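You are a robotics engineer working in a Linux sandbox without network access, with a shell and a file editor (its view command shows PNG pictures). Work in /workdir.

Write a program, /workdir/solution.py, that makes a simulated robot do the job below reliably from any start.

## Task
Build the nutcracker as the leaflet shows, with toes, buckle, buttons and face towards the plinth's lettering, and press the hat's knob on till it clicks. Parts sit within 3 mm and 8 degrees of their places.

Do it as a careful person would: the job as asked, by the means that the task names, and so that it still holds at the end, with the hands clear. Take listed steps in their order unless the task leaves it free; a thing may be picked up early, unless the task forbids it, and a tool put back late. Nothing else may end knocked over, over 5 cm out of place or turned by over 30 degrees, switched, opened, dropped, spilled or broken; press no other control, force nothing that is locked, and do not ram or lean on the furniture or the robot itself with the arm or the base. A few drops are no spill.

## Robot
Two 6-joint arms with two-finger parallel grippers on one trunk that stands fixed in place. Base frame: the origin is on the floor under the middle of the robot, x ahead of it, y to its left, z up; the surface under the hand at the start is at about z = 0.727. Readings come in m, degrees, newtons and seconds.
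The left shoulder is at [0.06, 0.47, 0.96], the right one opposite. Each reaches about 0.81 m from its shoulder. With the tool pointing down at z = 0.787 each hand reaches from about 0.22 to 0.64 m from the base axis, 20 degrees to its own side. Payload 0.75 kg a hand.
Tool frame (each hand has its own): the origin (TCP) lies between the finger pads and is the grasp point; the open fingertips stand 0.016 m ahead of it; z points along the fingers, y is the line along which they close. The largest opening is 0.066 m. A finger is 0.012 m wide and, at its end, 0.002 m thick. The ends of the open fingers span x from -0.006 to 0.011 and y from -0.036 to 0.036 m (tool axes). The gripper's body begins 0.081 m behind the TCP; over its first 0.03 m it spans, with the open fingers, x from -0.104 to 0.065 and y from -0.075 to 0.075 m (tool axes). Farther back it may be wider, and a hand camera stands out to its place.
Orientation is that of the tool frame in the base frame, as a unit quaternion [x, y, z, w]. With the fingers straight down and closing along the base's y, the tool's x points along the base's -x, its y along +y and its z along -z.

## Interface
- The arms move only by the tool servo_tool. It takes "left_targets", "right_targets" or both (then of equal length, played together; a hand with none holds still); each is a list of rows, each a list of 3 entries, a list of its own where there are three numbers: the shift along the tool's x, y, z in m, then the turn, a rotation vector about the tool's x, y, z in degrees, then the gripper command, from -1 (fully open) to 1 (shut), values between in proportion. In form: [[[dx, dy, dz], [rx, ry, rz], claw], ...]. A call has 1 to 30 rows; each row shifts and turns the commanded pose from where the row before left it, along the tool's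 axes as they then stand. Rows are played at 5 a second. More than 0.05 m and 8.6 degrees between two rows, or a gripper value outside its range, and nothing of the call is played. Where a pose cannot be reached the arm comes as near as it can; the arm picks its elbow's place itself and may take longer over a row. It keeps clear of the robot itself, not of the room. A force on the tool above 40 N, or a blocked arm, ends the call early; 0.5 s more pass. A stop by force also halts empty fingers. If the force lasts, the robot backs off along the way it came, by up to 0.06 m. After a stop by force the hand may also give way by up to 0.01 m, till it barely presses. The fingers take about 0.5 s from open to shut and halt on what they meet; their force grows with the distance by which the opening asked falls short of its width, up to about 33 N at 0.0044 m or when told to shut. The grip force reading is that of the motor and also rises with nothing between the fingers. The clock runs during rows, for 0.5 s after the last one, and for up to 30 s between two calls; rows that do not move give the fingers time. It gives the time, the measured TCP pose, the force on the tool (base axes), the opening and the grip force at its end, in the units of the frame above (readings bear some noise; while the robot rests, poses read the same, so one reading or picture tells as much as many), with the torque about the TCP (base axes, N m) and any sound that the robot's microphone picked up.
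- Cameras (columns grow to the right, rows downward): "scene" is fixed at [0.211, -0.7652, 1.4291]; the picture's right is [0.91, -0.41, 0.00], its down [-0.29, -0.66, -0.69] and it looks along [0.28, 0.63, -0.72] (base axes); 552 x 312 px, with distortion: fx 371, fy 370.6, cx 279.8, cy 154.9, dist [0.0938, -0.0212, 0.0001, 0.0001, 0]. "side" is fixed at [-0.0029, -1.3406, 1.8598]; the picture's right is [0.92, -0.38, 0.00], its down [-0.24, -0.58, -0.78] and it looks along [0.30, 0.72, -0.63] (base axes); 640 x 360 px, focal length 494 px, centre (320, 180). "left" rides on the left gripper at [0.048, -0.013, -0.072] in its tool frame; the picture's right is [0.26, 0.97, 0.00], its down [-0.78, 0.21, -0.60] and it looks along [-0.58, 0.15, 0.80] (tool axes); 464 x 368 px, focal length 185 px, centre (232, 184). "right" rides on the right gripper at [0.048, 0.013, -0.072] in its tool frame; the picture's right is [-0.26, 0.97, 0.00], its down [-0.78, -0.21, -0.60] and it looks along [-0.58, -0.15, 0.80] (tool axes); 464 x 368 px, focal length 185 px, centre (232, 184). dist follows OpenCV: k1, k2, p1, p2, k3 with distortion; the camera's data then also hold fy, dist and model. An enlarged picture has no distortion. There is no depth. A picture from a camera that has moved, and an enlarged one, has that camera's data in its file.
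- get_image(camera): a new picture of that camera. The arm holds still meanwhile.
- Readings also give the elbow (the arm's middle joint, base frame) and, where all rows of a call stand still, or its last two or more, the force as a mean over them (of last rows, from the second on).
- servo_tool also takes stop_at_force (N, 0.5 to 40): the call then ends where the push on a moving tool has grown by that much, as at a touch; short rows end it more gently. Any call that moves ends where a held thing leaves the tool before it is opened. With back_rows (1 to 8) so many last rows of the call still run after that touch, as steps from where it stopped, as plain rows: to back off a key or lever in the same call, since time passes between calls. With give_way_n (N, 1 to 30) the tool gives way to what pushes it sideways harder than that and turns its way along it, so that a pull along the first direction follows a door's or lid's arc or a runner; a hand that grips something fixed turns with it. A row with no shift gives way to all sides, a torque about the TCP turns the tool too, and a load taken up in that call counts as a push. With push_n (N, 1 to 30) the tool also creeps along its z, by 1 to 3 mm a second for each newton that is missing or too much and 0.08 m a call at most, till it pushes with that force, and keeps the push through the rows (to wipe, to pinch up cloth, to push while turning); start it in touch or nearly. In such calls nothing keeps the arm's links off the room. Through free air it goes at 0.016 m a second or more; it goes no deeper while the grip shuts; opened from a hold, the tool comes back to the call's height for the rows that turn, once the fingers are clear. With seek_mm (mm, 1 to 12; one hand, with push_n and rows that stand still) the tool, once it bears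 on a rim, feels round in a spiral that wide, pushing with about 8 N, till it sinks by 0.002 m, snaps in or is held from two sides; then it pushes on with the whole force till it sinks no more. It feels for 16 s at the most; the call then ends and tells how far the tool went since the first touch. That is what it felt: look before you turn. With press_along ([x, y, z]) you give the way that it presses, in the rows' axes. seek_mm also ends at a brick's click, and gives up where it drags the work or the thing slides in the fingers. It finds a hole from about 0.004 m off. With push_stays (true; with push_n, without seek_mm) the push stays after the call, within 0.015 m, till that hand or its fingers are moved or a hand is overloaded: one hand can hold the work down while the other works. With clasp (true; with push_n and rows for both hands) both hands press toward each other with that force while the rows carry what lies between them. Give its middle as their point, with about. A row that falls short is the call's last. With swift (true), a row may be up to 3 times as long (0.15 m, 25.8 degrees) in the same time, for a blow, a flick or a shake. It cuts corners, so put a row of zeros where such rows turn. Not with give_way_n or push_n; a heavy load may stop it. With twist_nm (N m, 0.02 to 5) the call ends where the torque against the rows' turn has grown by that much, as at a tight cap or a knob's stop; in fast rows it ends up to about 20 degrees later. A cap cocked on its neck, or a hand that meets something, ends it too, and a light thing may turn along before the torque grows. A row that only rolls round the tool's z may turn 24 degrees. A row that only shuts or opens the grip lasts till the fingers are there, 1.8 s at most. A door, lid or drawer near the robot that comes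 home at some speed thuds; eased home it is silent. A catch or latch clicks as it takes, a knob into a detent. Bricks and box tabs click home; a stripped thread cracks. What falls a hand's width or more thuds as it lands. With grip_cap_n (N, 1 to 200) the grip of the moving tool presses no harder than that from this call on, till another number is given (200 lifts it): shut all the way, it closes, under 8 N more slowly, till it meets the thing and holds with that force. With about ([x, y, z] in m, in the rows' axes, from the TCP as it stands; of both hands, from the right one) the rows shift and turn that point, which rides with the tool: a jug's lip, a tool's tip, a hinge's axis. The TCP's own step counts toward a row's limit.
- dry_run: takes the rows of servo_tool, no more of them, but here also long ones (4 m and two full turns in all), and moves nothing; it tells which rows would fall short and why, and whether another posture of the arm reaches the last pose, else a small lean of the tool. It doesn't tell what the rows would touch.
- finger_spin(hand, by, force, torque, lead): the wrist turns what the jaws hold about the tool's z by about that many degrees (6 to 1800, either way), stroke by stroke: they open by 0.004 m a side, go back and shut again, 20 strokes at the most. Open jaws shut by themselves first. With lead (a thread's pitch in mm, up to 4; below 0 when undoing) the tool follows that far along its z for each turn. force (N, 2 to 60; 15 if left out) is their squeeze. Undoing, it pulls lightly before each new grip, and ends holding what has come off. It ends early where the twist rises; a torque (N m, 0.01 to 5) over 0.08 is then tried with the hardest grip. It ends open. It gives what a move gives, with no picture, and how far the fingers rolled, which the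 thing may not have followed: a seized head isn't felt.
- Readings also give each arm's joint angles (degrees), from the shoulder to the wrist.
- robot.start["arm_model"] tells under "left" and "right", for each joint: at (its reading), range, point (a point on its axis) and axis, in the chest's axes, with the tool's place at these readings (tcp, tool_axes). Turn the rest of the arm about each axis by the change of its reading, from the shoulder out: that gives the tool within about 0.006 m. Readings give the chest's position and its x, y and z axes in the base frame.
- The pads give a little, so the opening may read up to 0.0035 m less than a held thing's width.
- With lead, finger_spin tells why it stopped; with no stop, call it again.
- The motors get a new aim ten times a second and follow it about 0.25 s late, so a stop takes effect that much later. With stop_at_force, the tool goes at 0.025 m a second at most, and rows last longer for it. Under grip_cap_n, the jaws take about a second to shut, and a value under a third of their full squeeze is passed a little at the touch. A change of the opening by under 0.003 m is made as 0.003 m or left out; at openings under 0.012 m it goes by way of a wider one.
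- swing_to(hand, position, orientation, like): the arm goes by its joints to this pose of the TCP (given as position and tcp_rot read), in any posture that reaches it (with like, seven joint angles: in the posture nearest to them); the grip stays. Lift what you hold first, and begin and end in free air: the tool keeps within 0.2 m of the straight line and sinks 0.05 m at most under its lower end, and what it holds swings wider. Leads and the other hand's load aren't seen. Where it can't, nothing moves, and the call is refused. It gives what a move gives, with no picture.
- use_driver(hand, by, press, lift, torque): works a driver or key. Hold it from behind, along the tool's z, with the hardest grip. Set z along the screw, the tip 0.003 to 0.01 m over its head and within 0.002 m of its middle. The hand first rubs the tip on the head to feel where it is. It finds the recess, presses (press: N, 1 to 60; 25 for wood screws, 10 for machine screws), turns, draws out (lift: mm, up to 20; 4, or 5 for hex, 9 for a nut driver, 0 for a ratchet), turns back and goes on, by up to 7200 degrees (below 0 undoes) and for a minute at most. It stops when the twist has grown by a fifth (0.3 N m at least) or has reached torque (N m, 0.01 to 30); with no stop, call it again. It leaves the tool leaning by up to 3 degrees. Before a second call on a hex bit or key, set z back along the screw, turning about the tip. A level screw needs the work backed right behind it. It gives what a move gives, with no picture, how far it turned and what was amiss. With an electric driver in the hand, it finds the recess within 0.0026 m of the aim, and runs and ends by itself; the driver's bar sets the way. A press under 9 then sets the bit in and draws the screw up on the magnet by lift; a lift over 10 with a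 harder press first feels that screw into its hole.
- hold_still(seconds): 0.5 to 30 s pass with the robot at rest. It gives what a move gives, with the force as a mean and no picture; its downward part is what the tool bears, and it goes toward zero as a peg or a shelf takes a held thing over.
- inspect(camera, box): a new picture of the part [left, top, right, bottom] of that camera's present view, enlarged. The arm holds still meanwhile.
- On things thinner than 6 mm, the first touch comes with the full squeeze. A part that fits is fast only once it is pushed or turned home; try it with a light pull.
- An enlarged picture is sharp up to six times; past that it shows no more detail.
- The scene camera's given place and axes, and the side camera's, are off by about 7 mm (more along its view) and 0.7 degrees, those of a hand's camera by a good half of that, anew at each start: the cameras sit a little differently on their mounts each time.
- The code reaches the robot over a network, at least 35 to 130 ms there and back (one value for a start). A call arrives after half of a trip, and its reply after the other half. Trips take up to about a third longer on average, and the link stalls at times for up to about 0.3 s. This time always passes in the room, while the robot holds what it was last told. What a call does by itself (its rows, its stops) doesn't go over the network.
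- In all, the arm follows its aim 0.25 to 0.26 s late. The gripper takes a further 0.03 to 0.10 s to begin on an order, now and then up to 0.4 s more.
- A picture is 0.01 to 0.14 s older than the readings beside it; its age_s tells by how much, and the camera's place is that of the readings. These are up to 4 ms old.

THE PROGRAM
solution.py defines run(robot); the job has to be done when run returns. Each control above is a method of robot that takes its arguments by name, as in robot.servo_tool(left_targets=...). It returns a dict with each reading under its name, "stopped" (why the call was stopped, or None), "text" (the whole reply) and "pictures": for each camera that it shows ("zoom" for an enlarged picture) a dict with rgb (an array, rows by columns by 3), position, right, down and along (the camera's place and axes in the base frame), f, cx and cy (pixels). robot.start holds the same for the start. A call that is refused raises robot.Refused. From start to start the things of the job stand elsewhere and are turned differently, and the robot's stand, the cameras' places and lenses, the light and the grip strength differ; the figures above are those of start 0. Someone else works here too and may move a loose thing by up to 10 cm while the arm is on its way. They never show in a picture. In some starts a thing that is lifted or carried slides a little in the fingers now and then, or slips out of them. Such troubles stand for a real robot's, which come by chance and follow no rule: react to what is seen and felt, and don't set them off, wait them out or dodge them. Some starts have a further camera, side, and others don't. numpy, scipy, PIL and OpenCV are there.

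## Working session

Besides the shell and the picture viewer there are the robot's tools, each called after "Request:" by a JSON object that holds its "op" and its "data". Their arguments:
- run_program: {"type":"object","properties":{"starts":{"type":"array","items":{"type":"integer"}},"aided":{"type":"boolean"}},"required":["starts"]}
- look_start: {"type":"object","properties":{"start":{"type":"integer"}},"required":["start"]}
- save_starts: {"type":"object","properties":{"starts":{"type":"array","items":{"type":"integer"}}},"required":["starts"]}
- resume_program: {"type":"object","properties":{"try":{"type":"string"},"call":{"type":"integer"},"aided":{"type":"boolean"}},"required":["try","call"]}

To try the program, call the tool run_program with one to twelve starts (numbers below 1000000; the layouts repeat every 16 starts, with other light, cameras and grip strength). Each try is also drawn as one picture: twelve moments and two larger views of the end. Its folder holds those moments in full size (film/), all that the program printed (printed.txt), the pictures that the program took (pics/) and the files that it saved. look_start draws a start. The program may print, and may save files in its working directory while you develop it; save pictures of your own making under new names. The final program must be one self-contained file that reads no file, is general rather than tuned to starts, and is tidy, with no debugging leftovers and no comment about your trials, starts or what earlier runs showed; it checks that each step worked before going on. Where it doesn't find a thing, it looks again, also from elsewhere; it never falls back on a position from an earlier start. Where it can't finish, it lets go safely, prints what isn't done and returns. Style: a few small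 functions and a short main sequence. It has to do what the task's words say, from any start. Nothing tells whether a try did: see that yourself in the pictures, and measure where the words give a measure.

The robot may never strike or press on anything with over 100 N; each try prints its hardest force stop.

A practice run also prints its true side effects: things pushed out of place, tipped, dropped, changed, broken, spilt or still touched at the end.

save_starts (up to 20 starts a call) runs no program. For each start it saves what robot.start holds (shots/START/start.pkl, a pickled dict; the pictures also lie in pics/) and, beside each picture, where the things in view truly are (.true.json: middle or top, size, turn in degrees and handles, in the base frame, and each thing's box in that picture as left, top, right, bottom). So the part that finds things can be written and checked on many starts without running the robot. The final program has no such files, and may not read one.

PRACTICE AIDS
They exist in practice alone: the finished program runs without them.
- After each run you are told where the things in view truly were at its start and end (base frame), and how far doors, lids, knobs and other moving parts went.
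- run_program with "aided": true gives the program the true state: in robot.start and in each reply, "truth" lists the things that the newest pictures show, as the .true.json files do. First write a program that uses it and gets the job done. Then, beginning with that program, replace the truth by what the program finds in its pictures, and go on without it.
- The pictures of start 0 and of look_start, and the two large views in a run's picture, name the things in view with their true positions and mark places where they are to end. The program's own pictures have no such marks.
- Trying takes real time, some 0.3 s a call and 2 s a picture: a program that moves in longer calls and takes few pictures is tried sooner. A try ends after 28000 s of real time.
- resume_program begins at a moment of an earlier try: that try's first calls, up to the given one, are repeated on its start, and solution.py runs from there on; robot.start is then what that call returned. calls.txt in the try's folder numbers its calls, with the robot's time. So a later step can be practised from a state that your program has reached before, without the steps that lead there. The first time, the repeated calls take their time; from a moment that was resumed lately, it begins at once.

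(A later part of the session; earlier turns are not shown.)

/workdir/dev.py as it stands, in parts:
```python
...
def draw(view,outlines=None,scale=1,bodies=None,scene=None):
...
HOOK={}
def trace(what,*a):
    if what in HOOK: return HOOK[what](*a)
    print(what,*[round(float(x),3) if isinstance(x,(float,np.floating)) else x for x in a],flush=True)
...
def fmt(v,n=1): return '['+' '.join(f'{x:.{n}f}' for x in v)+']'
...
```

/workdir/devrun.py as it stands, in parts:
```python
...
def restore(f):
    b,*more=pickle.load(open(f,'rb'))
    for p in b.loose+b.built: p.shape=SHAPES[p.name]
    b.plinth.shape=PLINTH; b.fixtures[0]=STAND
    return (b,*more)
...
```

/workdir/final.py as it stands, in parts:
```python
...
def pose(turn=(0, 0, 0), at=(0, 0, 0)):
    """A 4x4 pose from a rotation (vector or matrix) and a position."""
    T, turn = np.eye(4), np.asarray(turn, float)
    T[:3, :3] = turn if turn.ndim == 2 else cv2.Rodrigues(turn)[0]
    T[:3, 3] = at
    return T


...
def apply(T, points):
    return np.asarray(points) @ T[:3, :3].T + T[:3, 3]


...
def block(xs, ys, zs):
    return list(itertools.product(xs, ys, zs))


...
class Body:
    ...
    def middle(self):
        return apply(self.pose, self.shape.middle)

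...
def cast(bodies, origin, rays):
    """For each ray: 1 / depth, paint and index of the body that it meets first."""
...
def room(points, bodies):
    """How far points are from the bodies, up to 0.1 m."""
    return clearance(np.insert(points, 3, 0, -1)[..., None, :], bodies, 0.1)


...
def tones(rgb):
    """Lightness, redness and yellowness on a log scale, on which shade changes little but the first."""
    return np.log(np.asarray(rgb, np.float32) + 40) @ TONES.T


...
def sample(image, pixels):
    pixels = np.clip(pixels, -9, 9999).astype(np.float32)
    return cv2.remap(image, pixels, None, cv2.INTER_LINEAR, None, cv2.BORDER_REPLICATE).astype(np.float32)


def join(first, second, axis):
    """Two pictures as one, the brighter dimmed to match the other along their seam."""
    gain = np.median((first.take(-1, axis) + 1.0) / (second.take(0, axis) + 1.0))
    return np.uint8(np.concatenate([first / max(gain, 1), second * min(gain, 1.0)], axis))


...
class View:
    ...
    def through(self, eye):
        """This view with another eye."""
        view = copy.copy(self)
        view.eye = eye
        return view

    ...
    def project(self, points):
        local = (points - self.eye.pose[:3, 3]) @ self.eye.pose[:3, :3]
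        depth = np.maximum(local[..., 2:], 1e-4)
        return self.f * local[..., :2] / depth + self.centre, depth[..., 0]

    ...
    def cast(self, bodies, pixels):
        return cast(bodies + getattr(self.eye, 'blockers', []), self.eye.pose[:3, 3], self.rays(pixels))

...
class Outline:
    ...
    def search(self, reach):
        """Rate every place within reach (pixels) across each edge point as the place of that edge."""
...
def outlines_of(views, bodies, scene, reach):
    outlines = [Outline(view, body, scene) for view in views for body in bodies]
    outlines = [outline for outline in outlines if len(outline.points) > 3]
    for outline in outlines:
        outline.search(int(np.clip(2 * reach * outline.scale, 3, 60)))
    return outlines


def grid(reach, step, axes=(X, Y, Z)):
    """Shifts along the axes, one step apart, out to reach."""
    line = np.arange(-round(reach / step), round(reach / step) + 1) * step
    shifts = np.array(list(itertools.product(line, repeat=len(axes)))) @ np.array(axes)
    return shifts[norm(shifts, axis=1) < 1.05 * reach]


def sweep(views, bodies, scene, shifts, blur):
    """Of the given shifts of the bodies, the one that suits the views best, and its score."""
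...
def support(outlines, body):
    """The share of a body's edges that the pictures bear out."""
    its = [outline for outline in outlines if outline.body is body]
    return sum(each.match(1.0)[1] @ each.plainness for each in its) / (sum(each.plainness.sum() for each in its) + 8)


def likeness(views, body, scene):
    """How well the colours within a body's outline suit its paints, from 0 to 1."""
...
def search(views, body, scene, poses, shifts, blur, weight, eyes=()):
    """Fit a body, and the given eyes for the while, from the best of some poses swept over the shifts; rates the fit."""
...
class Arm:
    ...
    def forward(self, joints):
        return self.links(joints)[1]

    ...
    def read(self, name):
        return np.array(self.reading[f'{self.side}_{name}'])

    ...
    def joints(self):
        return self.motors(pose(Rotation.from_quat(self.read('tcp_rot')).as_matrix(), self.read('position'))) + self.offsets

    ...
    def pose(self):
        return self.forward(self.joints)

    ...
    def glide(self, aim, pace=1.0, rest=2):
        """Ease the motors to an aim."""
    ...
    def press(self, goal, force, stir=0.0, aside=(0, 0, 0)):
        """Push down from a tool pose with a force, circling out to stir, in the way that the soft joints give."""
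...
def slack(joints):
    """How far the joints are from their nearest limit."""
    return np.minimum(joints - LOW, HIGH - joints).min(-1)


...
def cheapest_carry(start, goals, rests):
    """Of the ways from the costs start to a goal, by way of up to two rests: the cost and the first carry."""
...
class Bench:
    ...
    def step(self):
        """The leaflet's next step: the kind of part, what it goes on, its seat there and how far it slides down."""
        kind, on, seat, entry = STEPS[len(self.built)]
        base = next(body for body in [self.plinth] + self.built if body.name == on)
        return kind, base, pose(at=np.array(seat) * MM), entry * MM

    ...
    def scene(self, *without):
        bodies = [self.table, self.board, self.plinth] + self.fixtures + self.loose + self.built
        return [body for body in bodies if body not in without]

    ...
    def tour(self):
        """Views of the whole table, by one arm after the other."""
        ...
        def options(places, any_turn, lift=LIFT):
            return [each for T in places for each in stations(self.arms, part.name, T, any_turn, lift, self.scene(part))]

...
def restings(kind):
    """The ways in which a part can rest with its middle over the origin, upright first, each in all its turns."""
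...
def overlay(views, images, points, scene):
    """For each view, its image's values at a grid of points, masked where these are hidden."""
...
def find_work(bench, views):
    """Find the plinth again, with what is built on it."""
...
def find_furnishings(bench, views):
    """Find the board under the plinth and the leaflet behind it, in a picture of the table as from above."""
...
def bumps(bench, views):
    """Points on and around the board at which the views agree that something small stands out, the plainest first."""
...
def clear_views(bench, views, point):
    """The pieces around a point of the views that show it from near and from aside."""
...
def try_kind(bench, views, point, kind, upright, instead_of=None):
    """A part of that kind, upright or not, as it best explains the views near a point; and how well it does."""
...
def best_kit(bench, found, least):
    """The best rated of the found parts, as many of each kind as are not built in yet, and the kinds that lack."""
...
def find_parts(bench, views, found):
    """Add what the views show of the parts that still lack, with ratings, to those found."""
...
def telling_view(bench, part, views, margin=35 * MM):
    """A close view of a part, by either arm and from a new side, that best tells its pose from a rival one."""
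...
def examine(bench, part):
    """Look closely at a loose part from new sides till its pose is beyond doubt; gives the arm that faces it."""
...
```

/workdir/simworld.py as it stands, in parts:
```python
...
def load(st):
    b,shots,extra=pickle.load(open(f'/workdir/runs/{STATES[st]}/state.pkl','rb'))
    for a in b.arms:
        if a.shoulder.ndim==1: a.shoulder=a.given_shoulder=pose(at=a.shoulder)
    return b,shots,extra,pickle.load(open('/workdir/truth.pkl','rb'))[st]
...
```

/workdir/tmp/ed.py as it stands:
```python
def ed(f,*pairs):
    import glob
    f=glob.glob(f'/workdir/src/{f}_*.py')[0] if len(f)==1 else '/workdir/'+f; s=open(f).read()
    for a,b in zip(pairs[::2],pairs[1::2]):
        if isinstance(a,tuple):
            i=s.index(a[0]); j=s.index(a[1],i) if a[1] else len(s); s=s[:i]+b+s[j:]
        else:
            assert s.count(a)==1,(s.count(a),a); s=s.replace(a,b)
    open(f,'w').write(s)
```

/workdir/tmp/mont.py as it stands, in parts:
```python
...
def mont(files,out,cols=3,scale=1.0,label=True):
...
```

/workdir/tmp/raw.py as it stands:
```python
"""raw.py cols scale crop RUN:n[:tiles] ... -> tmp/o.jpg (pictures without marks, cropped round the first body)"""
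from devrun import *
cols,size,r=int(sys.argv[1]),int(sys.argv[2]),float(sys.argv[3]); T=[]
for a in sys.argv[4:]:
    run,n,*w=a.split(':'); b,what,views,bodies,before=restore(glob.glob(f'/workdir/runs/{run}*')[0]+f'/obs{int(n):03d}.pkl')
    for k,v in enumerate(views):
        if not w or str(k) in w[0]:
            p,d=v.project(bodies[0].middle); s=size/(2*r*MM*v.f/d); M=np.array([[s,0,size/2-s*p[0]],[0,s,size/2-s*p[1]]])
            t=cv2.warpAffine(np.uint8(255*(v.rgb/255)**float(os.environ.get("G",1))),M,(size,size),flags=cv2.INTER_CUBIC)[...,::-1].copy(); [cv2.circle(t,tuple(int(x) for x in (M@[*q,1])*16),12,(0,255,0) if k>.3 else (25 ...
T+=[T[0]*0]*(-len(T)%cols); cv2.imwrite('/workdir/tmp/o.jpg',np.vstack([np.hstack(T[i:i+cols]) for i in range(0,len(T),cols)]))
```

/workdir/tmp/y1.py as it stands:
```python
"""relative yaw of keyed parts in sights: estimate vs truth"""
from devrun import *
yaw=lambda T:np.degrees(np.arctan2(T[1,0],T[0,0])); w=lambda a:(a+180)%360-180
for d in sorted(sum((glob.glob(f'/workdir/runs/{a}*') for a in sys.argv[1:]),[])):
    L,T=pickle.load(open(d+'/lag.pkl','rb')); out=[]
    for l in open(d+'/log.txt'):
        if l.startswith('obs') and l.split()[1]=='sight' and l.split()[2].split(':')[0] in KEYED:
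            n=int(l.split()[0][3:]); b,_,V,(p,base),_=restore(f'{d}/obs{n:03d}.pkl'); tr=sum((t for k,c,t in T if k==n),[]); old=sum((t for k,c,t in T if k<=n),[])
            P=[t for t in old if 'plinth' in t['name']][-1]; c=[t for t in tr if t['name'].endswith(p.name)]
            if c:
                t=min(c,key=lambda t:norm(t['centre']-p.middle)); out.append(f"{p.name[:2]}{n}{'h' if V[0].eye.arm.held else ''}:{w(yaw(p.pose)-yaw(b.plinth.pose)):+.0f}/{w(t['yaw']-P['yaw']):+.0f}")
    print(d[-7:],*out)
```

```bash
cd /workdir && cat > tmp/e.py <<'E'
import sys; sys.path.insert(0,'tmp')
from ed import ed
ed('h',"""        poses = np.vstack([poses, part.pose @ likely""","""        part.pose = pose(at=sweep(views, [part], scene, grid(12 * MM, MM, [part.pose[:3, 2]]), 1.2 * MM)[0]) @ part.pose
        poses = np.vstack([poses, part.pose @ likely""",
"room(part.corners, [bench.board, bench.table]) < -3 * MM","room(part.corners, [bench.board, bench.table] + [bench.plinth] * (kind != 'drum')) < -3 * MM",
"""    doubts = sum(name == kind and norm(place - part.middle) < 20 * MM for name, place in bench.refuted)
""","", " * 0.8 ** doubts, part",", part",
("    parts, lacking = [], collections.Counter","        if rating > least"),
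"""    parts, lacking = [], collections.Counter(step[0] for step in STEPS[len(bench.built):])
    found = [(rating * 0.8 ** sum(name == part.name and norm(place - part.middle) < 20 * MM for name, place in bench.refuted), part)
             for rating, part in found]
    for rating, part in sorted(found, key=lambda pair: -pair[0]):
""",
("    bench.loose, (_, base, seat, _)","def telling_view("),
'''    bench.loose, (kind, base, seat, _) = [], bench.step
    point = apply(base.pose @ seat, 8 * MM * Z)
    found.append(try_kind(bench, clear_views(bench, views, point), point, kind, True))
    for upright, (rank, point) in itertools.product((True, False), enumerate(bumps(bench, views))):
        sure, lacking = best_kit(bench, found, np.interp(rank, (10, 24), (SURE, 0.8 * SURE)))
        if lacking and room(point, sure) > 8 * MM:
            pieces = clear_views(bench, views, point)
            found += [try_kind(bench, pieces, point, kind, upright) for kind in lacking]
    bench.loose = best_kit(bench, found, SEEN)[0]
    trace('survey', bench, views, found)  #DEV


def survey(bench, views):
    """Find the work, the board, the leaflet and the loose parts in views of the whole table; in doubt, look again."""
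    found = []
    for again in (False, True, True):
        views = bench.tour() if again else views
        find_work(bench, views)
        find_furnishings(bench, views)
        find_parts(bench, views, found)
        for part in bench.loose[len(best_kit(bench, found, SURE)[0]):]:
            with contextlib.suppress(Trouble):
                examine(bench, part)
                found.append((1.0, part))
        if not best_kit(bench, found, SURE)[1]:
            break


''', "0.39, 0.27, 0.15","0.5, 0.27, 0.15",
("    middle, point = part.middle, np.r_","    search(views, part, bench.scene(), [part.pose], grid(14"),
"""    before, point = part.pose, np.r_[part.middle[:2], bench.board.pose[2, 3] + 6 * MM]
""","""        bench.refuted.append((part.name, middle))
""","""        part.pose = before
        bench.refuted.append((part.name, part.middle))
""")
ed('a',"import copy\n","import contextlib\nimport copy\n")
E
./py tmp/e.py; ./py redo.py 033_start165:78,79,80 033_start168:74; grep -B12 "Trouble: the chest" runs/033_start168/log.txt | cut -c1-150; grep -B14 -A3 "Trouble: the skirt" runs/033_start166/log.txt | cut -c1-150; grep -B24 "SITS boot \[-0.6 -0.1 0.3 8.9" runs/033_start165/log.txt | cut -c1-150; ./py tmp/y1.py 033_start165 033_start166 033_start175 032_start155 | grep -o "^[a-z]*1..\|bo[^ ]*" | paste -sd' '
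```

```text
other 0.399 0.089
other 0.399 0.229
033_start165/obs078 examine head:0.40[-37.7 18.8 -1.3 -51.3 -102.5 -138.5] alt0.43 
other 0.478 0.084
other 0.478 0.383
033_start165/obs079 examine head:0.48[-36.9 20.3 -0.5 -56.8 -109.0 -131.3] alt0.53 
other 0.476 0.077
other 0.476 0.394
033_start165/obs080 examine head:0.48[-36.9 20.2 -0.4 -56.8 -108.6 -131.8] alt0.65 
other 0.294 0.292
other 0.294 0.292
033_start168/obs074 examine hat:0.29[0.2 -0.1 -1.0 -0.1 -0.2 0.0]  
obs37 sight skirt:0.54 [0.9 0.7 0.1 0.0 -0.2 0.0] plinth:0.60 [0.7 -0.5 0.0 -0.1 0.1 -0.1] 
SITS skirt [0.0 -0.5 0.5 0.7]
== 5 chest call 659 pics 193 t 1168 cpu 136 wall 1192
obs38 examine chest:0.69 [-0.1 -0.4 -0.7 -0.1 -0.1 -0.1] alt [0.82]
plan chest:R60(2.4) home
obs39 resting chest:0.53 [-0.4 0.8 0.1 0.2 0.2 -0.2] 
obs40 resting chest:0.51 [0.2 -0.2 0.1 -0.1 -0.0 0.1] 
grip 0.04 0.0386 33.2
obs41 sight chest:0.65 [0.1 0.2 -0.9 0.6 -0.3 1.5] skirt:0.50 [-1.3 1.0 -0.2 0.5 -0.0 0.1] 
  near [2.5 -1.7 23.4 -0.2 -0.1 -0.2] F [-2 -9 -1]
  near [-0.5 -1.7 9.9 -0.6 0.1 -0.4] F [-1 -6 1]
obs42 sight chest:0.65 [-0.0 0.1 -0.0 0.2 -0.1 -0.1] skirt:0.48 [-0.3 -0.6 -0.6 -0.8 -0.4 -0.9] 
Trouble: the chest has shifted too far in the fingers.
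  down [-0.4 0.2 -0.0 0.2 -0.0 0.1] F [1 -1 3]
obs36 sight leg:0.70 [-0.5 0.3 -0.1 -0.0 0.2 0.0] plinth:0.63 [-0.3 0.0 -0.3 -0.2 -0.0 0.1] 
SITS leg [0.3 -0.0 -0.0 0.2]
== 4 skirt call 713 pics 195 t 1156 cpu 85 wall 1190
obs37 examine skirt:0.61 [0.2 0.4 -0.6 -0.0 0.1 0.0] alt [0.89]
obs38 examine skirt:0.65 [-0.1 0.0 0.1 -0.0 0.0 0.0] alt [0.90]
obs39 examine skirt:0.67 [-0.0 0.0 0.0 -0.0 0.0 -0.0] alt [0.88]
plan skirt:L30(1.2) home
obs40 resting skirt:0.53 [0.1 -0.5 0.7 0.2 -0.1 -0.2] 
obs41 resting skirt:0.47 [-0.1 0.1 0.0 0.0 0.0 0.1] 
  settle [1.7 -0.6 2.0]
  settle [-0.9 1.0 0.4]
  settle [-0.7 0.2 0.3]
grip 0.043 0.041 32.6
Trouble: the skirt is not in the fingers.
work 0.622 [-0.7 -0.2 -0.4]
survey skirt68 arm65 arm63 chest62 head57 knob57(t87) hat54 drum50 cpu 105
== 4 skirt call 829 pics 241 t 1333 cpu 105 wall 1335
  down [1.4 1.2 69.4 0.0 -0.4 0.2] F [-0 1 4]
  down [1.2 1.1 64.3 0.4 -0.1 -0.0] F [2 1 4]
  down [1.2 1.3 61.4 0.1 -0.4 -0.1] F [2 0 2]
  down [1.1 1.1 56.0 0.3 -0.1 -0.0] F [2 2 4]
  down [1.0 1.2 53.0 0.3 -0.1 0.0] F [1 1 3]
  down [1.0 1.2 50.4 0.3 -0.1 0.0] F [2 1 3]
  down [0.8 1.1 47.8 0.2 -0.2 0.0] F [2 1 2]
  down [0.8 0.8 42.6 0.2 -0.0 -0.1] F [2 2 2]
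  down [0.5 0.3 38.4 -0.1 -0.3 0.2] F [0 -0 2]
  down [0.4 0.7 34.8 0.4 -0.2 0.3] F [1 1 2]
  down [1.0 1.1 31.5 0.3 -0.1 -0.3] F [-7 -8 1]
  down [1.3 1.4 28.7 0.1 -0.5 0.2] F [2 1 3]
  down [1.2 1.4 25.9 0.4 -0.3 0.3] F [2 2 3]
  down [1.1 1.3 23.0 0.5 -0.3 -0.2] F [2 1 1]
  down [0.6 0.4 21.2 -0.2 -0.4 0.3] F [-4 -4 0]
  stir [-2.5 -1.1 16.8 -0.4 0.3 0.3] F [2 0 1]
  down [0.5 1.3 13.1 0.0 -0.1 -0.1] F [-6 -6 2]
  down [1.1 2.1 9.0 0.5 -0.5 -0.1] F [2 3 2]
  down [0.9 1.8 5.2 0.2 -0.1 -0.1] F [-3 -3 0]
  down [0.9 1.7 1.1 0.6 -0.6 -0.1] F [2 3 2]
other 0.444 0.029
other 0.444 0.022
obs23 examine boot:0.44 [0.3 -0.0 -0.0 -0.3 -0.1 -9.3] alt [0.56]
obs24 sight boot:0.35 [-0.5 0.6 0.3 0.1 0.5 -0.1] plinth:0.58 [0.9 1.9 0.7 -0.0 -0.2 -0.3] 
SITS boot [-0.6 -0.1 0.3 8.9]
tart155 bo8h:-1/-1 bo9h:+0/+0 bo11:+1/+0 bo15h:+1/+1 bo16h:-0/+0 bo18:+6/+7 bo21h:-1/-1 bo22h:+0/+0 bo24:-1/+0 tart165 bo4h:+3/+3 bo5h:+1/+0 bo7:+3/+3 bo15h:-0/+1 bo16h:-0/+1 bo18:+7/+7 bo21h:+0/+0 bo22h:+0/+0 bo24:-9/-8 bo27h:-2/-3 bo28h:+0/+0 bo30:+1/+0 tart166 bo4h:-0/-1 bo5h:-0/-1 bo7:-5/-5 bo10h:-0/+0 bo11h:+1/+1 bo13:-1/+0 bo21h:-0/+1 bo22h:+0/+1 bo24:+0/+1 tart175 bo12h:-0/+0 bo13h:+0/+0 bo15:-0/+0 bo19h:+2/+2 bo20h:+0/+1 bo22:-5/-4 bo25h:+1/+1 bo26h:-0/+0 bo28:-1/+0
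```

```bash
cd /workdir && cat > tmp/q.py <<'E'
from devrun import *
import re
for d in sorted(glob.glob('runs/033*'))+['runs/032_start155']:
    L,TR=pickle.load(open(d+'/lag.pkl','rb')); b=restore(glob.glob(d+'/state*.pkl')[0])[0]; log=open(d+'/log.txt').read()
    plans=re.findall(r'plan boot\S* (\w+)',log); S=iter(re.findall(r'SITS boot .* (\S+)\]',log)); out=[]
    rel=[i for i in range(1,len(L)) if L[i-1][5] and not L[i][5] and L[i][0]==L[i-1][0]]
    for i,p in zip(rel,plans):
        if p=='home':
            a=b.arms[L[i][0]=='right']; T=[a.forward(L[j][2]+a.offsets) for j in (i-2,i-1,i,i+1)]
            out.append(next(S)+':'+''.join(fmt((inv(A)@B)[:2,3]*1000) for A,B in zip(T,T[1:])))
    print(d[-3:],*out)
d='runs/033_start168'; L,TR=pickle.load(open(d+'/lag.pkl','rb')); b=restore(d+'/obs042.pkl')[0]; t=max(a.reading['time'] for a in b.arms)
for l in L:
    if t-9<l[3]<t+1: print(l[0],fmt(np.degrees(l[1])),fmt(np.degrees(l[2])))
E
./py tmp/q.py; ./py redo.py 033_start165:80 033_start168:74 >/dev/null
```

```text
161 0.2:[-0.1 -0.2][-0.5 0.1][-0.1 -1.0] 0.6:[0.0 -0.0][-0.4 0.1][-2.1 -0.4]
165 2.7:[0.2 -0.0][-0.7 0.8][0.1 -0.4] 6.7:[-0.1 -0.3][2.1 0.8][1.7 0.3] 8.9:[0.0 0.1][0.3 3.0][1.2 0.1] 1.3:[-0.4 -0.1][-0.1 1.5][1.5 0.6]
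166 4.8:[-0.0 0.0][-0.0 0.0][0.5 -0.5] 0.7:[-0.0 -0.1][-0.3 -0.2][0.7 -0.6] 0.3:[-0.1 0.2][-0.6 -1.6][-0.6 -0.3]
168 1.0:[0.0 -0.0][0.1 -0.0][-0.7 -2.0] 0.9:[0.0 -0.0][-0.0 0.2][-0.8 2.5]
169 1.5:[-1.5 -1.0][0.6 -1.0][-2.2 -1.5] 0.6:[0.1 0.1][-0.2 -0.2][5.1 -0.7]
173 2.3:[-0.1 -0.0][0.1 0.3][-0.4 1.0] 1.8:[-0.0 0.0][-0.6 -0.9][-0.7 0.1]
174 0.4:[-0.1 0.0][0.4 0.7][-0.8 1.0] 1.4:[0.1 0.0][-0.2 0.1][-1.0 1.8]
175 0.4:[0.1 0.5][0.2 0.2][-2.4 1.1] 5.1:[0.0 -0.1][-1.7 0.8][0.9 -2.4] 0.7:[0.0 -0.1][1.6 -1.0][-0.9 1.4]
155 0.9:[0.0 -0.0][0.1 -0.4][-3.9 1.9] 6.5:[0.1 -0.3][1.6 -0.2][2.9 -1.2] 0.9:[-0.7 0.2][0.0 -0.4][-0.0 -0.6]
left [-2.2 3.6 143.8 84.2 73.4 165.4] [-2.2 3.8 143.7 83.7 73.5 165.1]
left [-2.2 3.6 143.8 84.2 73.4 165.4] [-2.2 3.8 143.8 83.9 73.5 165.0]
right [78.1 64.5 20.7 -48.4 60.9 64.2] [77.8 64.5 22.5 -48.2 60.3 64.4]
right [78.2 64.5 22.8 -49.1 59.8 65.6] [78.1 65.2 23.6 -48.9 59.9 66.0]
```

View /workdir/tmp/o.jpg

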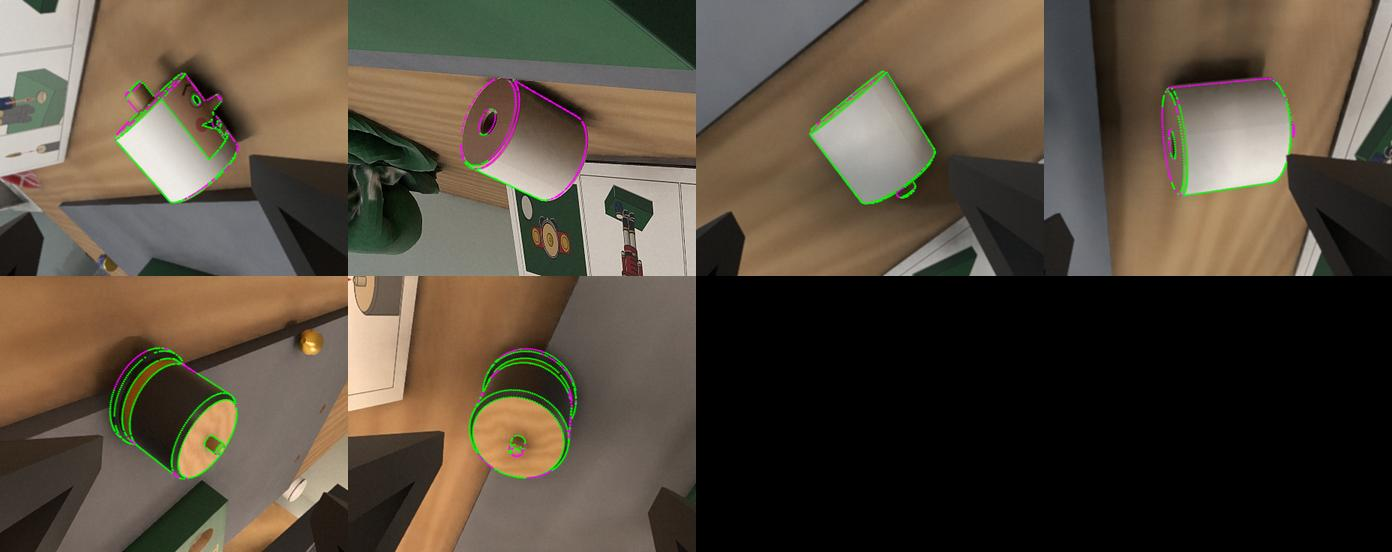

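```bash
cd /workdir && cat > tmp/c1.py <<'E'
"""ratings at the saved poses under variants"""
from devrun import *
import re
def rating(views,p,sc): return support(outlines_of(views,[p],sc,.0005),p)*dev.likeness(views,p,sc)**.5
def each(kinds,runs=('031','032','033'),whats='examine|resting'):
    for d in sorted(sum((glob.glob(f'runs/{a}*') for a in runs),[])):
        for n,k,r in re.findall(rf'obs(\d+) (?:{whats}) ({kinds}):(\S+)',open(d+'/log.txt').read()):
            if float(r)>.21 or k=='boot' and float(r)>.15:
                b,what,views,(p,),_=restore(f'{d}/obs{int(n):03d}.pkl'); yield d[-3:]+':'+n,b,views,p
if __name__=='__main__':
    C=[(240,225,195),(235,205,165),(230,190,145),(225,175,125)]; R=collections.defaultdict(list)
    for name,b,views,p in each('hat|head'):
        r=[]
        for c in C: PAINT_TONES[PAINT['pale']]=tones(c); r.append(rating(views,p,b.scene()))
        R[p.name].append(r)
    for k,r in R.items(): print(k,len(r),*[fmt(x,2) for x in np.percentile(r,[0,5,20,50],0).T])
E
./py tmp/c1.py
```

```text
head 146 [0.18 0.22 0.31 0.43] [0.17 0.23 0.32 0.44] [0.16 0.24 0.32 0.43] [0.15 0.23 0.31 0.43]
hat 69 [0.29 0.37 0.46 0.59] [0.37 0.42 0.53 0.60] [0.37 0.45 0.54 0.61] [0.36 0.45 0.54 0.61]
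```

```bash
cd /workdir && cat > tmp/e.py <<'E'
import sys; sys.path.insert(0,'tmp')
from ed import ed
ed('a',"pale=(240, 225, 195)","pale=(230, 190, 145)")
ed('e','''def slack(joints):
    """How far the joints are from their nearest limit."""
    return np.minimum(joints - LOW, HIGH - joints).min(-1)''','''def slack(joints, stretch=0.0):
    """How far the joints are from their nearest limit, if the elbow may stretch so much farther than it should."""
    return np.minimum(joints - LOW + [0, 0, stretch, 0, 0, 0], HIGH - joints).min(-1)''',
"""    costs[usable] = np.where(gaps > MM, (5 * MM / gaps) ** 2, np.inf) + 2 * np.exp(-slack(joints[:, usable]).min(0) / (8 * DEG))
""","""    strain = 2 * np.exp(-slack(joints[:, usable], -5 * DEG).min(0) / (8 * DEG))
    costs[usable] = np.where(gaps > MM, (5 * MM / gaps) ** 2 + strain, np.inf)
""")
ed('i',"slack(joints) > -2","slack(joints, 5 * DEG) > -2","    arm.press(arm.pose, 0)\n","    arm.relax()\n")
ed('d',"    def grip(self",'''    def relax(self):
        """Take the strain off the joints, so that the hand stays put when it lets go."""
        self.glide(self.joints - self.offsets + SAG, 0.3, 1)

    def grip(self''',"OPEN = 66","SAG = np.array([0, -0.5, 0, 0, -0.2, 0]) * DEG  # how far past its place each joint has to aim, for the arm's weight\nOPEN = 66",
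"np.array([0, -0.5, 0, 0, -0.2, 0]) * DEG, DRAG","SAG, DRAG")
E
./py tmp/e.py; cat > tmp/q.py <<'E'
from c1 import *
R=collections.defaultdict(list); S=[]
for name,b,views,p in each('[a-z]+',('032','033')):
    sc=b.scene(); R[p.name].append((support(outlines_of(views,[p],sc,.0005),p),likeness(views,p,sc)**.5,name)); S.append((name[:3],np.degrees(views[0].eye.arm.sag)))
for k,r in R.items(): print(k,len(r),*[f'{n}:{s:.2f}*{l:.2f}' for s,l,n in sorted(r,key=lambda x:x[0]*x[1])[:5]])
for st in sorted({s for s,_ in S})[::2]: x=np.array([v for s,v in S if s==st]); print(st,fmt(x.mean(0),2),fmt(x.std(0),2))
E
./py tmp/q.py
```

```text
boot 165 173:2:0.41*0.44 161:3:0.50*0.50 165:10:0.56*0.46 173:3:0.57*0.49 154:6:0.48*0.59
leg 109 168:21:0.60*0.44 168:23:0.83*0.36 168:17:0.74*0.44 168:15:0.59*0.58 168:27:0.75*0.47
skirt 84 165:50:0.41*0.64 144:29:0.49*0.66 173:29:0.45*0.71 165:49:0.47*0.70 155:37:0.45*0.78
chest 87 169:37:0.44*0.63 169:36:0.48*0.65 144:39:0.47*0.72 144:36:0.53*0.69 146:48:0.57*0.65
arm 99 165:66:0.41*0.75 155:59:0.46*0.84 155:53:0.46*0.86 165:74:0.58*0.72 145:47:0.48*0.87
head 79 165:78:0.35*0.76 174:57:0.42*0.66 165:79:0.41*0.81 145:53:0.41*0.82 148:57:0.49*0.73
hat 45 166:75:0.54*0.77 168:74:0.74*0.60 146:72:0.54*0.85 148:65:0.57*0.81 168:75:0.71*0.72
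knob 59 146:78:0.42*0.85 155:78:0.45*0.82 161:73:0.44*0.87 175:96:0.46*0.86 151:73:0.46*0.88
drum 51 146:84:0.45*0.70 174:82:0.50*0.68 154:80:0.41*0.84 166:89:0.61*0.58 146:91:0.59*0.60
144 [-0.00 -1.19 -0.37 0.10 -0.08 0.05] [0.04 0.30 0.20 0.18 0.11 0.18]
146 [-0.00 -1.14 -0.36 -0.02 -0.09 0.04] [0.05 0.30 0.20 0.18 0.17 0.18]
151 [-0.01 -1.09 -0.40 -0.04 -0.05 0.01] [0.04 0.25 0.19 0.16 0.16 0.13]
155 [0.01 -1.15 -0.40 0.01 -0.06 0.05] [0.03 0.27 0.19 0.11 0.15 0.14]
161 [-0.01 -1.00 -0.32 -0.05 -0.03 0.01] [0.05 0.27 0.21 0.15 0.16 0.15]
166 [0.00 -1.10 -0.40 0.04 -0.04 0.01] [0.05 0.28 0.23 0.10 0.17 0.10]
169 [0.01 -1.07 -0.32 -0.00 -0.10 0.05] [0.05 0.28 0.16 0.15 0.13 0.13]
174 [-0.00 -1.06 -0.38 0.02 0.02 0.02] [0.05 0.25 0.17 0.17 0.16 0.15]
```

```bash
cd /workdir && cat > tmp/e.py <<'E'
import sys; sys.path.insert(0,'tmp')
from ed import ed
ed('d',"self.offsets + SAG,","self.offsets + self.sag,",("SAG = np.array","OPEN = 66"),"","SAG, DRAG","np.array([0, -1, -0.35, 0, 0, 0]) * DEG, DRAG")
E
./py tmp/e.py; grep -h -m1 ^survey runs/033*/log.txt; ./py tmp/raw.py 6 200 50 033_start168:21 033_start168:23 033_start168:17 033_start173:2 033_start161:3 033_start165:10 033_start165:50 033_start169:37
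```

```text
survey boot73 chest73 arm72 boot71 leg69 hat69 skirt68 leg66 arm66 knob66(t91) head62 drum54 cpu 30
survey boot72 boot67 skirt63 leg63(t92) chest61 hat61 leg60 arm56 arm50 knob49(t87) head48(t91) drum47(t89) cpu 50
survey boot68 leg68 skirt67 arm66 chest65 arm62 knob61(t86) leg58 hat57 head57 boot46(t88) drum42 cpu 44
survey skirt69 chest68 arm67 boot64 arm63 boot62 leg60 knob51(t91) leg49(t87) head45 drum41 hat36 cpu 56
survey boot69 chest66 leg66 skirt65 hat64 arm62 knob61(t88) boot61 head59 arm58 leg57 drum51 cpu 28
survey boot75 boot74 chest68 arm65 skirt64 hat64 leg63(t88) head63 leg59 arm55 knob49(t86) drum42 cpu 32
survey boot74 leg71(t93) leg70 boot70 arm65 hat63 skirt62 chest60 arm58 knob55(t90) drum46(t89) head39(t90) cpu 77
survey leg69 boot69 chest64 skirt62(t30) arm59 boot55(t87) arm55 hat53 leg50(t92) knob48(t84) head42 drum38 cpu 59
```

View /workdir/tmp/o.jpg

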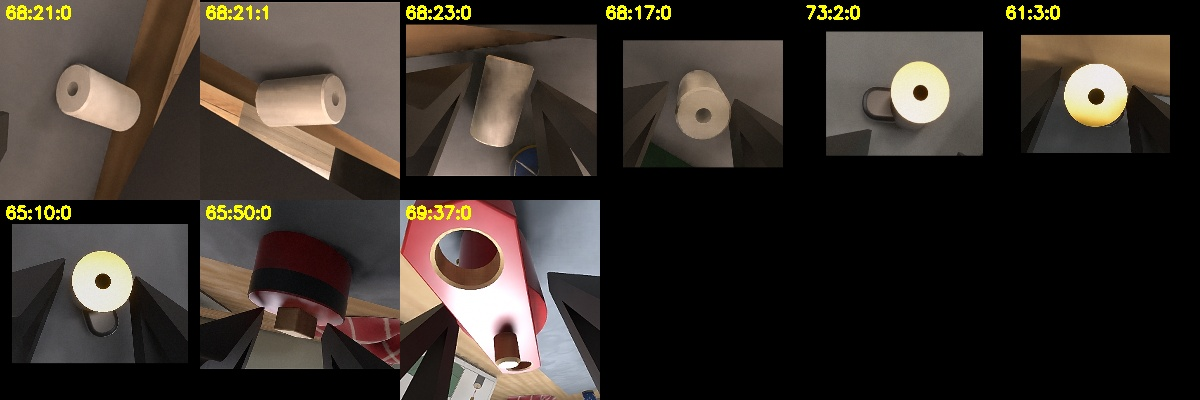

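```bash
cd /workdir && cat > tmp/q.py <<'E'
from c1 import *
def lk(views, body, scene,gl,k,lw):
    ratings = [0]
    for view in views:
        corners = np.clip(view.project(body.corners)[0], 0, view.size - 1)
        pixels = np.dstack(np.meshgrid(*np.linspace(corners.min(0), corners.max(0), 24).T)).reshape(-1, 2)
        _, paint, which = view.cast(scene, pixels)
        wanted = PAINT_TONES[paint]
        leeway = [0.65, lw, lw] + np.outer(norm(wanted[:, 1:], axis=1), [0, 0.3, 0.3])
        colours = sample(view.smooth, pixels[None])[0]
        off=tones(colours) - wanted
        g=off[paint==PAINT['grey']]
        if len(g)>20: off-=np.clip(np.median(g,0),-.15,.15)*[0,k,k]
        alike, glare = np.exp(-0.5 * norm(off / leeway, axis=1) ** 2), colours[:, 0] > gl
        ratings += list(np.maximum(alike, 0.5 * glare)[which == scene.index(body)])
    return np.mean(ratings)
R=collections.defaultdict(list); V=[(245,0,.09),(230,0,.09),(230,1,.09),(230,.7,.1),(230,0,.12)]
for name,b,views,p in each('[a-z]+',('032','033')):
    sc=b.scene(); R[p.name].append([lk(views,p,sc,*v)**.5 for v in V])
for k,r in R.items(): print(k,*[fmt(x*100,0) for x in np.percentile(r,[0,5,50],0).T])
E
./py tmp/q.py
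```

```text
boot [44 63 81] [59 66 81] [59 65 81] [61 69 83] [65 71 84]
leg [36 51 86] [37 55 86] [63 73 88] [63 74 89] [51 63 88]
skirt [64 71 82] [64 72 82] [62 70 82] [64 73 82] [66 74 83]
chest [63 67 81] [65 67 81] [64 67 81] [65 68 81] [67 70 83]
arm [71 78 86] [71 78 86] [70 78 86] [71 79 86] [73 80 87]
head [53 72 84] [53 72 84] [57 72 85] [57 73 86] [55 74 86]
hat [60 72 83] [60 72 83] [72 76 85] [74 76 85] [68 77 87]
knob [70 78 87] [70 79 87] [70 77 87] [71 78 88] [72 80 88]
drum [53 59 82] [53 62 82] [59 66 83] [58 66 85] [57 66 85]
```

```bash
cd /workdir && cat > tmp/e.py <<'E'
import sys; sys.path.insert(0,'tmp')
from ed import ed
ed('c',"""        alike, glare = np.exp(-0.5 * norm((tones(colours) - wanted) / leeway, axis=1) ** 2), colours[:, 0] > 245
""","""        off, grey = tones(colours) - wanted, paint == PAINT['grey']
        if grey.sum() > 20:  # the board around the body shows the tint of the light
            off -= np.clip(np.median(off[grey], 0), -0.15, 0.15) * [0, 0.8, 0.8]
        alike, glare = np.exp(-0.5 * norm(off / leeway, axis=1) ** 2), colours[:, 0] > 230
""")
ed('f',("        if best[0] > 11 and abs","            best = cheapest_carry(start, goals, rests)\n        cost,"),
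"""        if best[0] > 11 and part.pose[2, 2] < 0.3:
            ways = [pose(at=-np.r_[part.middle[:2], part.corners[:, 2].min()]) @ part.pose]
            ways += [turns[0] for turns in restings(part.name)[1::3] if part.pose[2, 2] < -0.3]
            rests += options([spot @ turn @ way for spot in spots[:5] for turn in TURNS[::4] for way in ways], round_part)
""")
E
./py tmp/e.py; (./py tmp/s2.py 031 033_start16 > tmp/d1.txt 2>&1 & ./py tmp/s2.py 032 033_start17 > tmp/d2.txt 2>&1; wait); cat tmp/d1.txt tmp/d2.txt | cut -c10-
```

```text
131 118 head49 drum45 | false knob34 knob14 boot11 cpu41
133 117 head62 | false knob18 head17 leg17 cpu52
134 124 boot44 head46 drum44 | false head15 knob13 drum13 cpu51
136 138 MISS:arm[0.60 -0.13]best0.00 head30 knob44 | false leg21 head19 knob18 cpu94
137 223 head50 knob34 drum43 | false knob32 knob31 knob18 cpu29
141 122 head50 | false knob21 knob19 leg18 cpu22
142 116 head49 | false knob27 knob26 knob24 cpu45
143 114 boot45 head38 drum45 | false leg33 drum28 knob27 cpu90
161 284 head65 | false knob18 knob14 knob13 cpu14
165 106 head58 | false leg26 head19 head15 cpu41
166 252 head55 drum42 | false knob20 boot15 boot14 cpu32
168 149 head63 TILT:knob42 | false arm21 knob21 chest20 cpu25
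169 119 head51 | false knob44 knob17 knob12 cpu20
144 122 MISS:head[0.40 -0.20]best0.00 hat43 | false knob32 knob23 knob22 cpu73
145 139 head36 | false knob24 head20 knob18 cpu65
146 113 boot44 head54 hat44 | false knob20 arm19 knob17 cpu44
148 107 head58 | false knob20 arm13 drum13 cpu18
151 116 head66 | false knob36 knob25 knob16 cpu23
154 135 head50 | false knob23 drum19 knob17 cpu23
155 135 head53 | false knob21 knob17 head13 cpu26
156 113 head49 drum44 | false knob18 knob14 knob14 cpu27
173 127 head61 knob43 | false leg24 knob23 knob22 cpu24
174 129 head47 | false knob28 knob19 drum16 cpu46
175 118 head54 knob44 drum43 | false knob24 drum23 knob17 cpu32
```

```bash
cd /workdir && cat > tmp/q.py <<'E'
from devrun import *
pics=[]
for f,x in (('runs/032_start144/survey122.pkl',(.396,-.197)),('runs/031_start136/survey138.pkl',(.604,-.128))):
    b,V=restore(f); HOOK['work']=lambda *a:0; find_work(b,V); find_furnishings(b,V); S=[]; HOOK['bump']=S.append; b.loose=[]; P=bumps(b,V); d=norm(P[:,:2]-x,axis=1); print(len(P),d.argmin(),d.min())
    im=cv2.cvtColor(np.uint8(np.clip(S[0]*80,0,255)),cv2.COLOR_GRAY2RGB); q=apply(inv(b.board.pose),(*x,.74))/MM; cv2.circle(im,(int((q[1]+240)/4),int((q[0]+520)/4)),6,(255,0,0)); 
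    for p in P: q=apply(inv(b.board.pose),p)/MM; cv2.circle(im,(int((q[1]+240)/4),int((q[0]+520)/4)),1,(0,255,0))
    pics+=[cv2.resize(np.rot90(im).copy(),(520,270))]+[cv2.resize(v.rgb,(270,270)) for v in clear_views(b,V,np.r_[x,b.board.pose[2,3]+.006])]
    pics=pics[:-4]+[np.hstack(pics[-4:])]
cv2.imwrite('tmp/o.jpg',np.vstack(pics)[...,::-1])
E
./py tmp/q.py
```

```text
45 19 0.011727001069794248
45 15 0.09555481562920516
```

View /workdir/tmp/o.jpg

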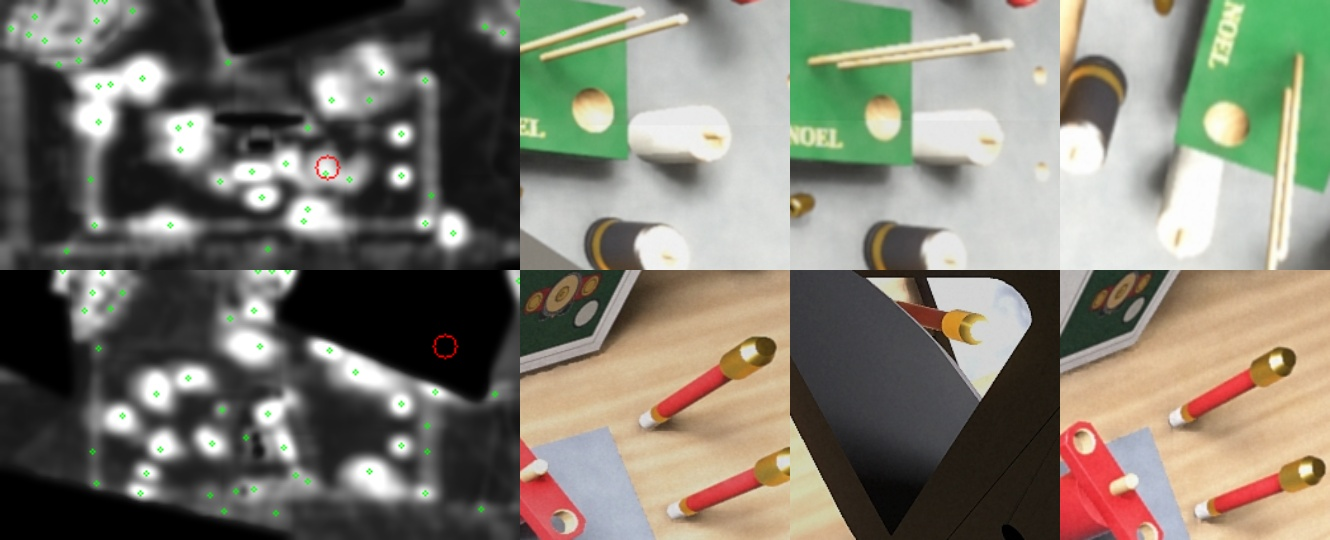

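```bash
cd /workdir && cat > tmp/l1.py <<'E'
"""leaflet and board vs truth in all saved surveys"""
from devrun import *
pics=[]; HOOK['work']=lambda *a:0; F=[]; HOOK['furnishings']=lambda *a:F.append(a); yaw=lambda T:np.degrees(np.arctan2(T[1,0],T[0,0]))
for d in sorted(sum((glob.glob(f'runs/{a}*') for a in sys.argv[1:]),[])):
    TR=pickle.load(open(d+'/lag.pkl','rb'))[1]; t=next((t for _,_,T in TR for t in T or [] if 'leaflet' in t['name']),None); out=[]
    for f in glob.glob(d+'/survey*.pkl') if t else []:
        b,V=restore(f); find_work(b,V); find_furnishings(b,V); T=b.fixtures[1].pose; e=apply(inv(T),t['centre'])[:2]/MM-[0,90]; dy=yaw(T)-t['yaw']
        out.append(f'{fmt(e,0)}{dy:+.0f}({F[-1][-1]*100:.0f})')
        if norm(e)>25 or abs(dy)>4: pics.append(np.uint8(F[-1][0].rgb))
    if t: print(d[-3:],fmt(apply(inv(b.board.pose),t['centre'])[:2]/MM,0),round(t['yaw']-yaw(b.board.pose)),*out,end='; ')
if pics: mont(pics,f'tmp/o{sys.argv[1]}.jpg',3,.8)
E
rm -f tmp/o03*.jpg; (./py tmp/l1.py 031 033 > tmp/d1.txt 2>&1 & ./py tmp/l1.py 032 030 > tmp/d2.txt 2>&1; wait); cat tmp/d1.txt tmp/d2.txt; ls tmp/o03*
```

```text
131 [122 288] 2 [1 -2]+1(29) [2 -3]+1(30); 133 [64 355] 13 [-9 13]+0(31) [-9 12]-0(31); 134 [140 304] -5 [-13 7]-1(29); 136 [144 314] 1 [130 -170]-19(14) [-159 42]-23(3); 137 [178 322] -4 [-3 9]-0(32); 141 [157 310] -6 [-9 9]-0(31) [-10 9]-0(31); 142 [115 363] 10 [4 8]-0(29) [11 9]-0(27); 143 [93 344] -14 [-10 11]-1(26); 161 [215 309] -3 [-7 15]-1(30); 165 [64 355] 13 [-9 13]+0(33) [-10 13]+0(33) [-7 13]+0(34) [-8 13]+0(35); 166 [140 304] -5 [-12 7]-1(31) [-11 7]-1(32); 168 [143 314] 1 [0 13]-0(29) [0 13]-0(33); 169 [178 322] -4 [-4 10]-0(30) [-5 9]-0(30); 173 [156 310] -6 [-10 9]-0(32) [-9 9]-0(31) [-9 9]-0(33) [-10 10]-0(32) [-9 9]-0(31); 174 [115 363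] 10 [-7 8]+0(23); 175 [94 344] -15 [-9 12]-1(29) [-9 12]-0(33); t34 [98 343] -4 [-14 5]-1(30) [-13 4]-1(29) [-15 4]-1(29) [-4 4]-1(31); t37 [64 356] 13 [-7 12]+0(31) [-8 12]+0(29) [-9 12]+0(29); t42 [102 377] 11 [2 18]-0(34) [1 17]-0(34); t45 [156 311] -6 [-4 10]-0(28) [-10 9]-0(28) [-3 10]-0(28) [-9 10]-0(31) [-11 10]-0(29); t46 [114 364] 10 [-10 9]+0(30) [9 9]-0(28); t47 [92 344] -14 [8 12]-1(30) [4 12]-1(30) [-11 11]-1(31); 144 [117 359] 17 [-4 10]-0(23); 145 [216 309] -3 [-10 15]-1(31); 146 [99 344] -4 [-11 7]-0(30) [-2 6]-1(33); 148 [185 371] 16 [-6 12]-1(31) [-6 12]-1(32); 151 [114 402] 11 [3 12]+0(35) [3 12]+0(34) [3 12]+0(35); 154 [102 377] 11 [4 15]-0(32); 155 [91 391] -8 [265 124]-37(19); 156 [126 327] 10 [-10 8]-1(31); tmp/o031.jpg
tmp/o032.jpg
```

```bash
cd /workdir && cat > tmp/q.py <<'E'
from devrun import *
pics=[]; HOOK['work']=lambda *a:0; F=[]; HOOK['furnishings']=lambda *a:F.append(a); P2=[]
for f in sorted(glob.glob('runs/031_start136/survey*.pkl'))+glob.glob('runs/032_start155/survey*.pkl'):
    b,V=restore(f); find_work(b,V); find_furnishings(b,V)
    level = b.plinth.pose[2, 3] - 6 * MM
    points = np.array(block(range(1000, 100, -3), range(750, -750, -3), (level / MM,))).reshape(300, 500, 3) * MM
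    pics.append(np.uint8(np.ma.median(overlay(V, [view.smooth for view in V], points, [STAND]), 0).filled(0))); P2.append(draw(F[-1][0].through(F[-1][0].eye),bodies=[F[-1][2]]).astype(np.uint8))
mont(pics+P2,'tmp/o.jpg',3,.9)
E
./py tmp/q.py
```

```text
(no output)
```

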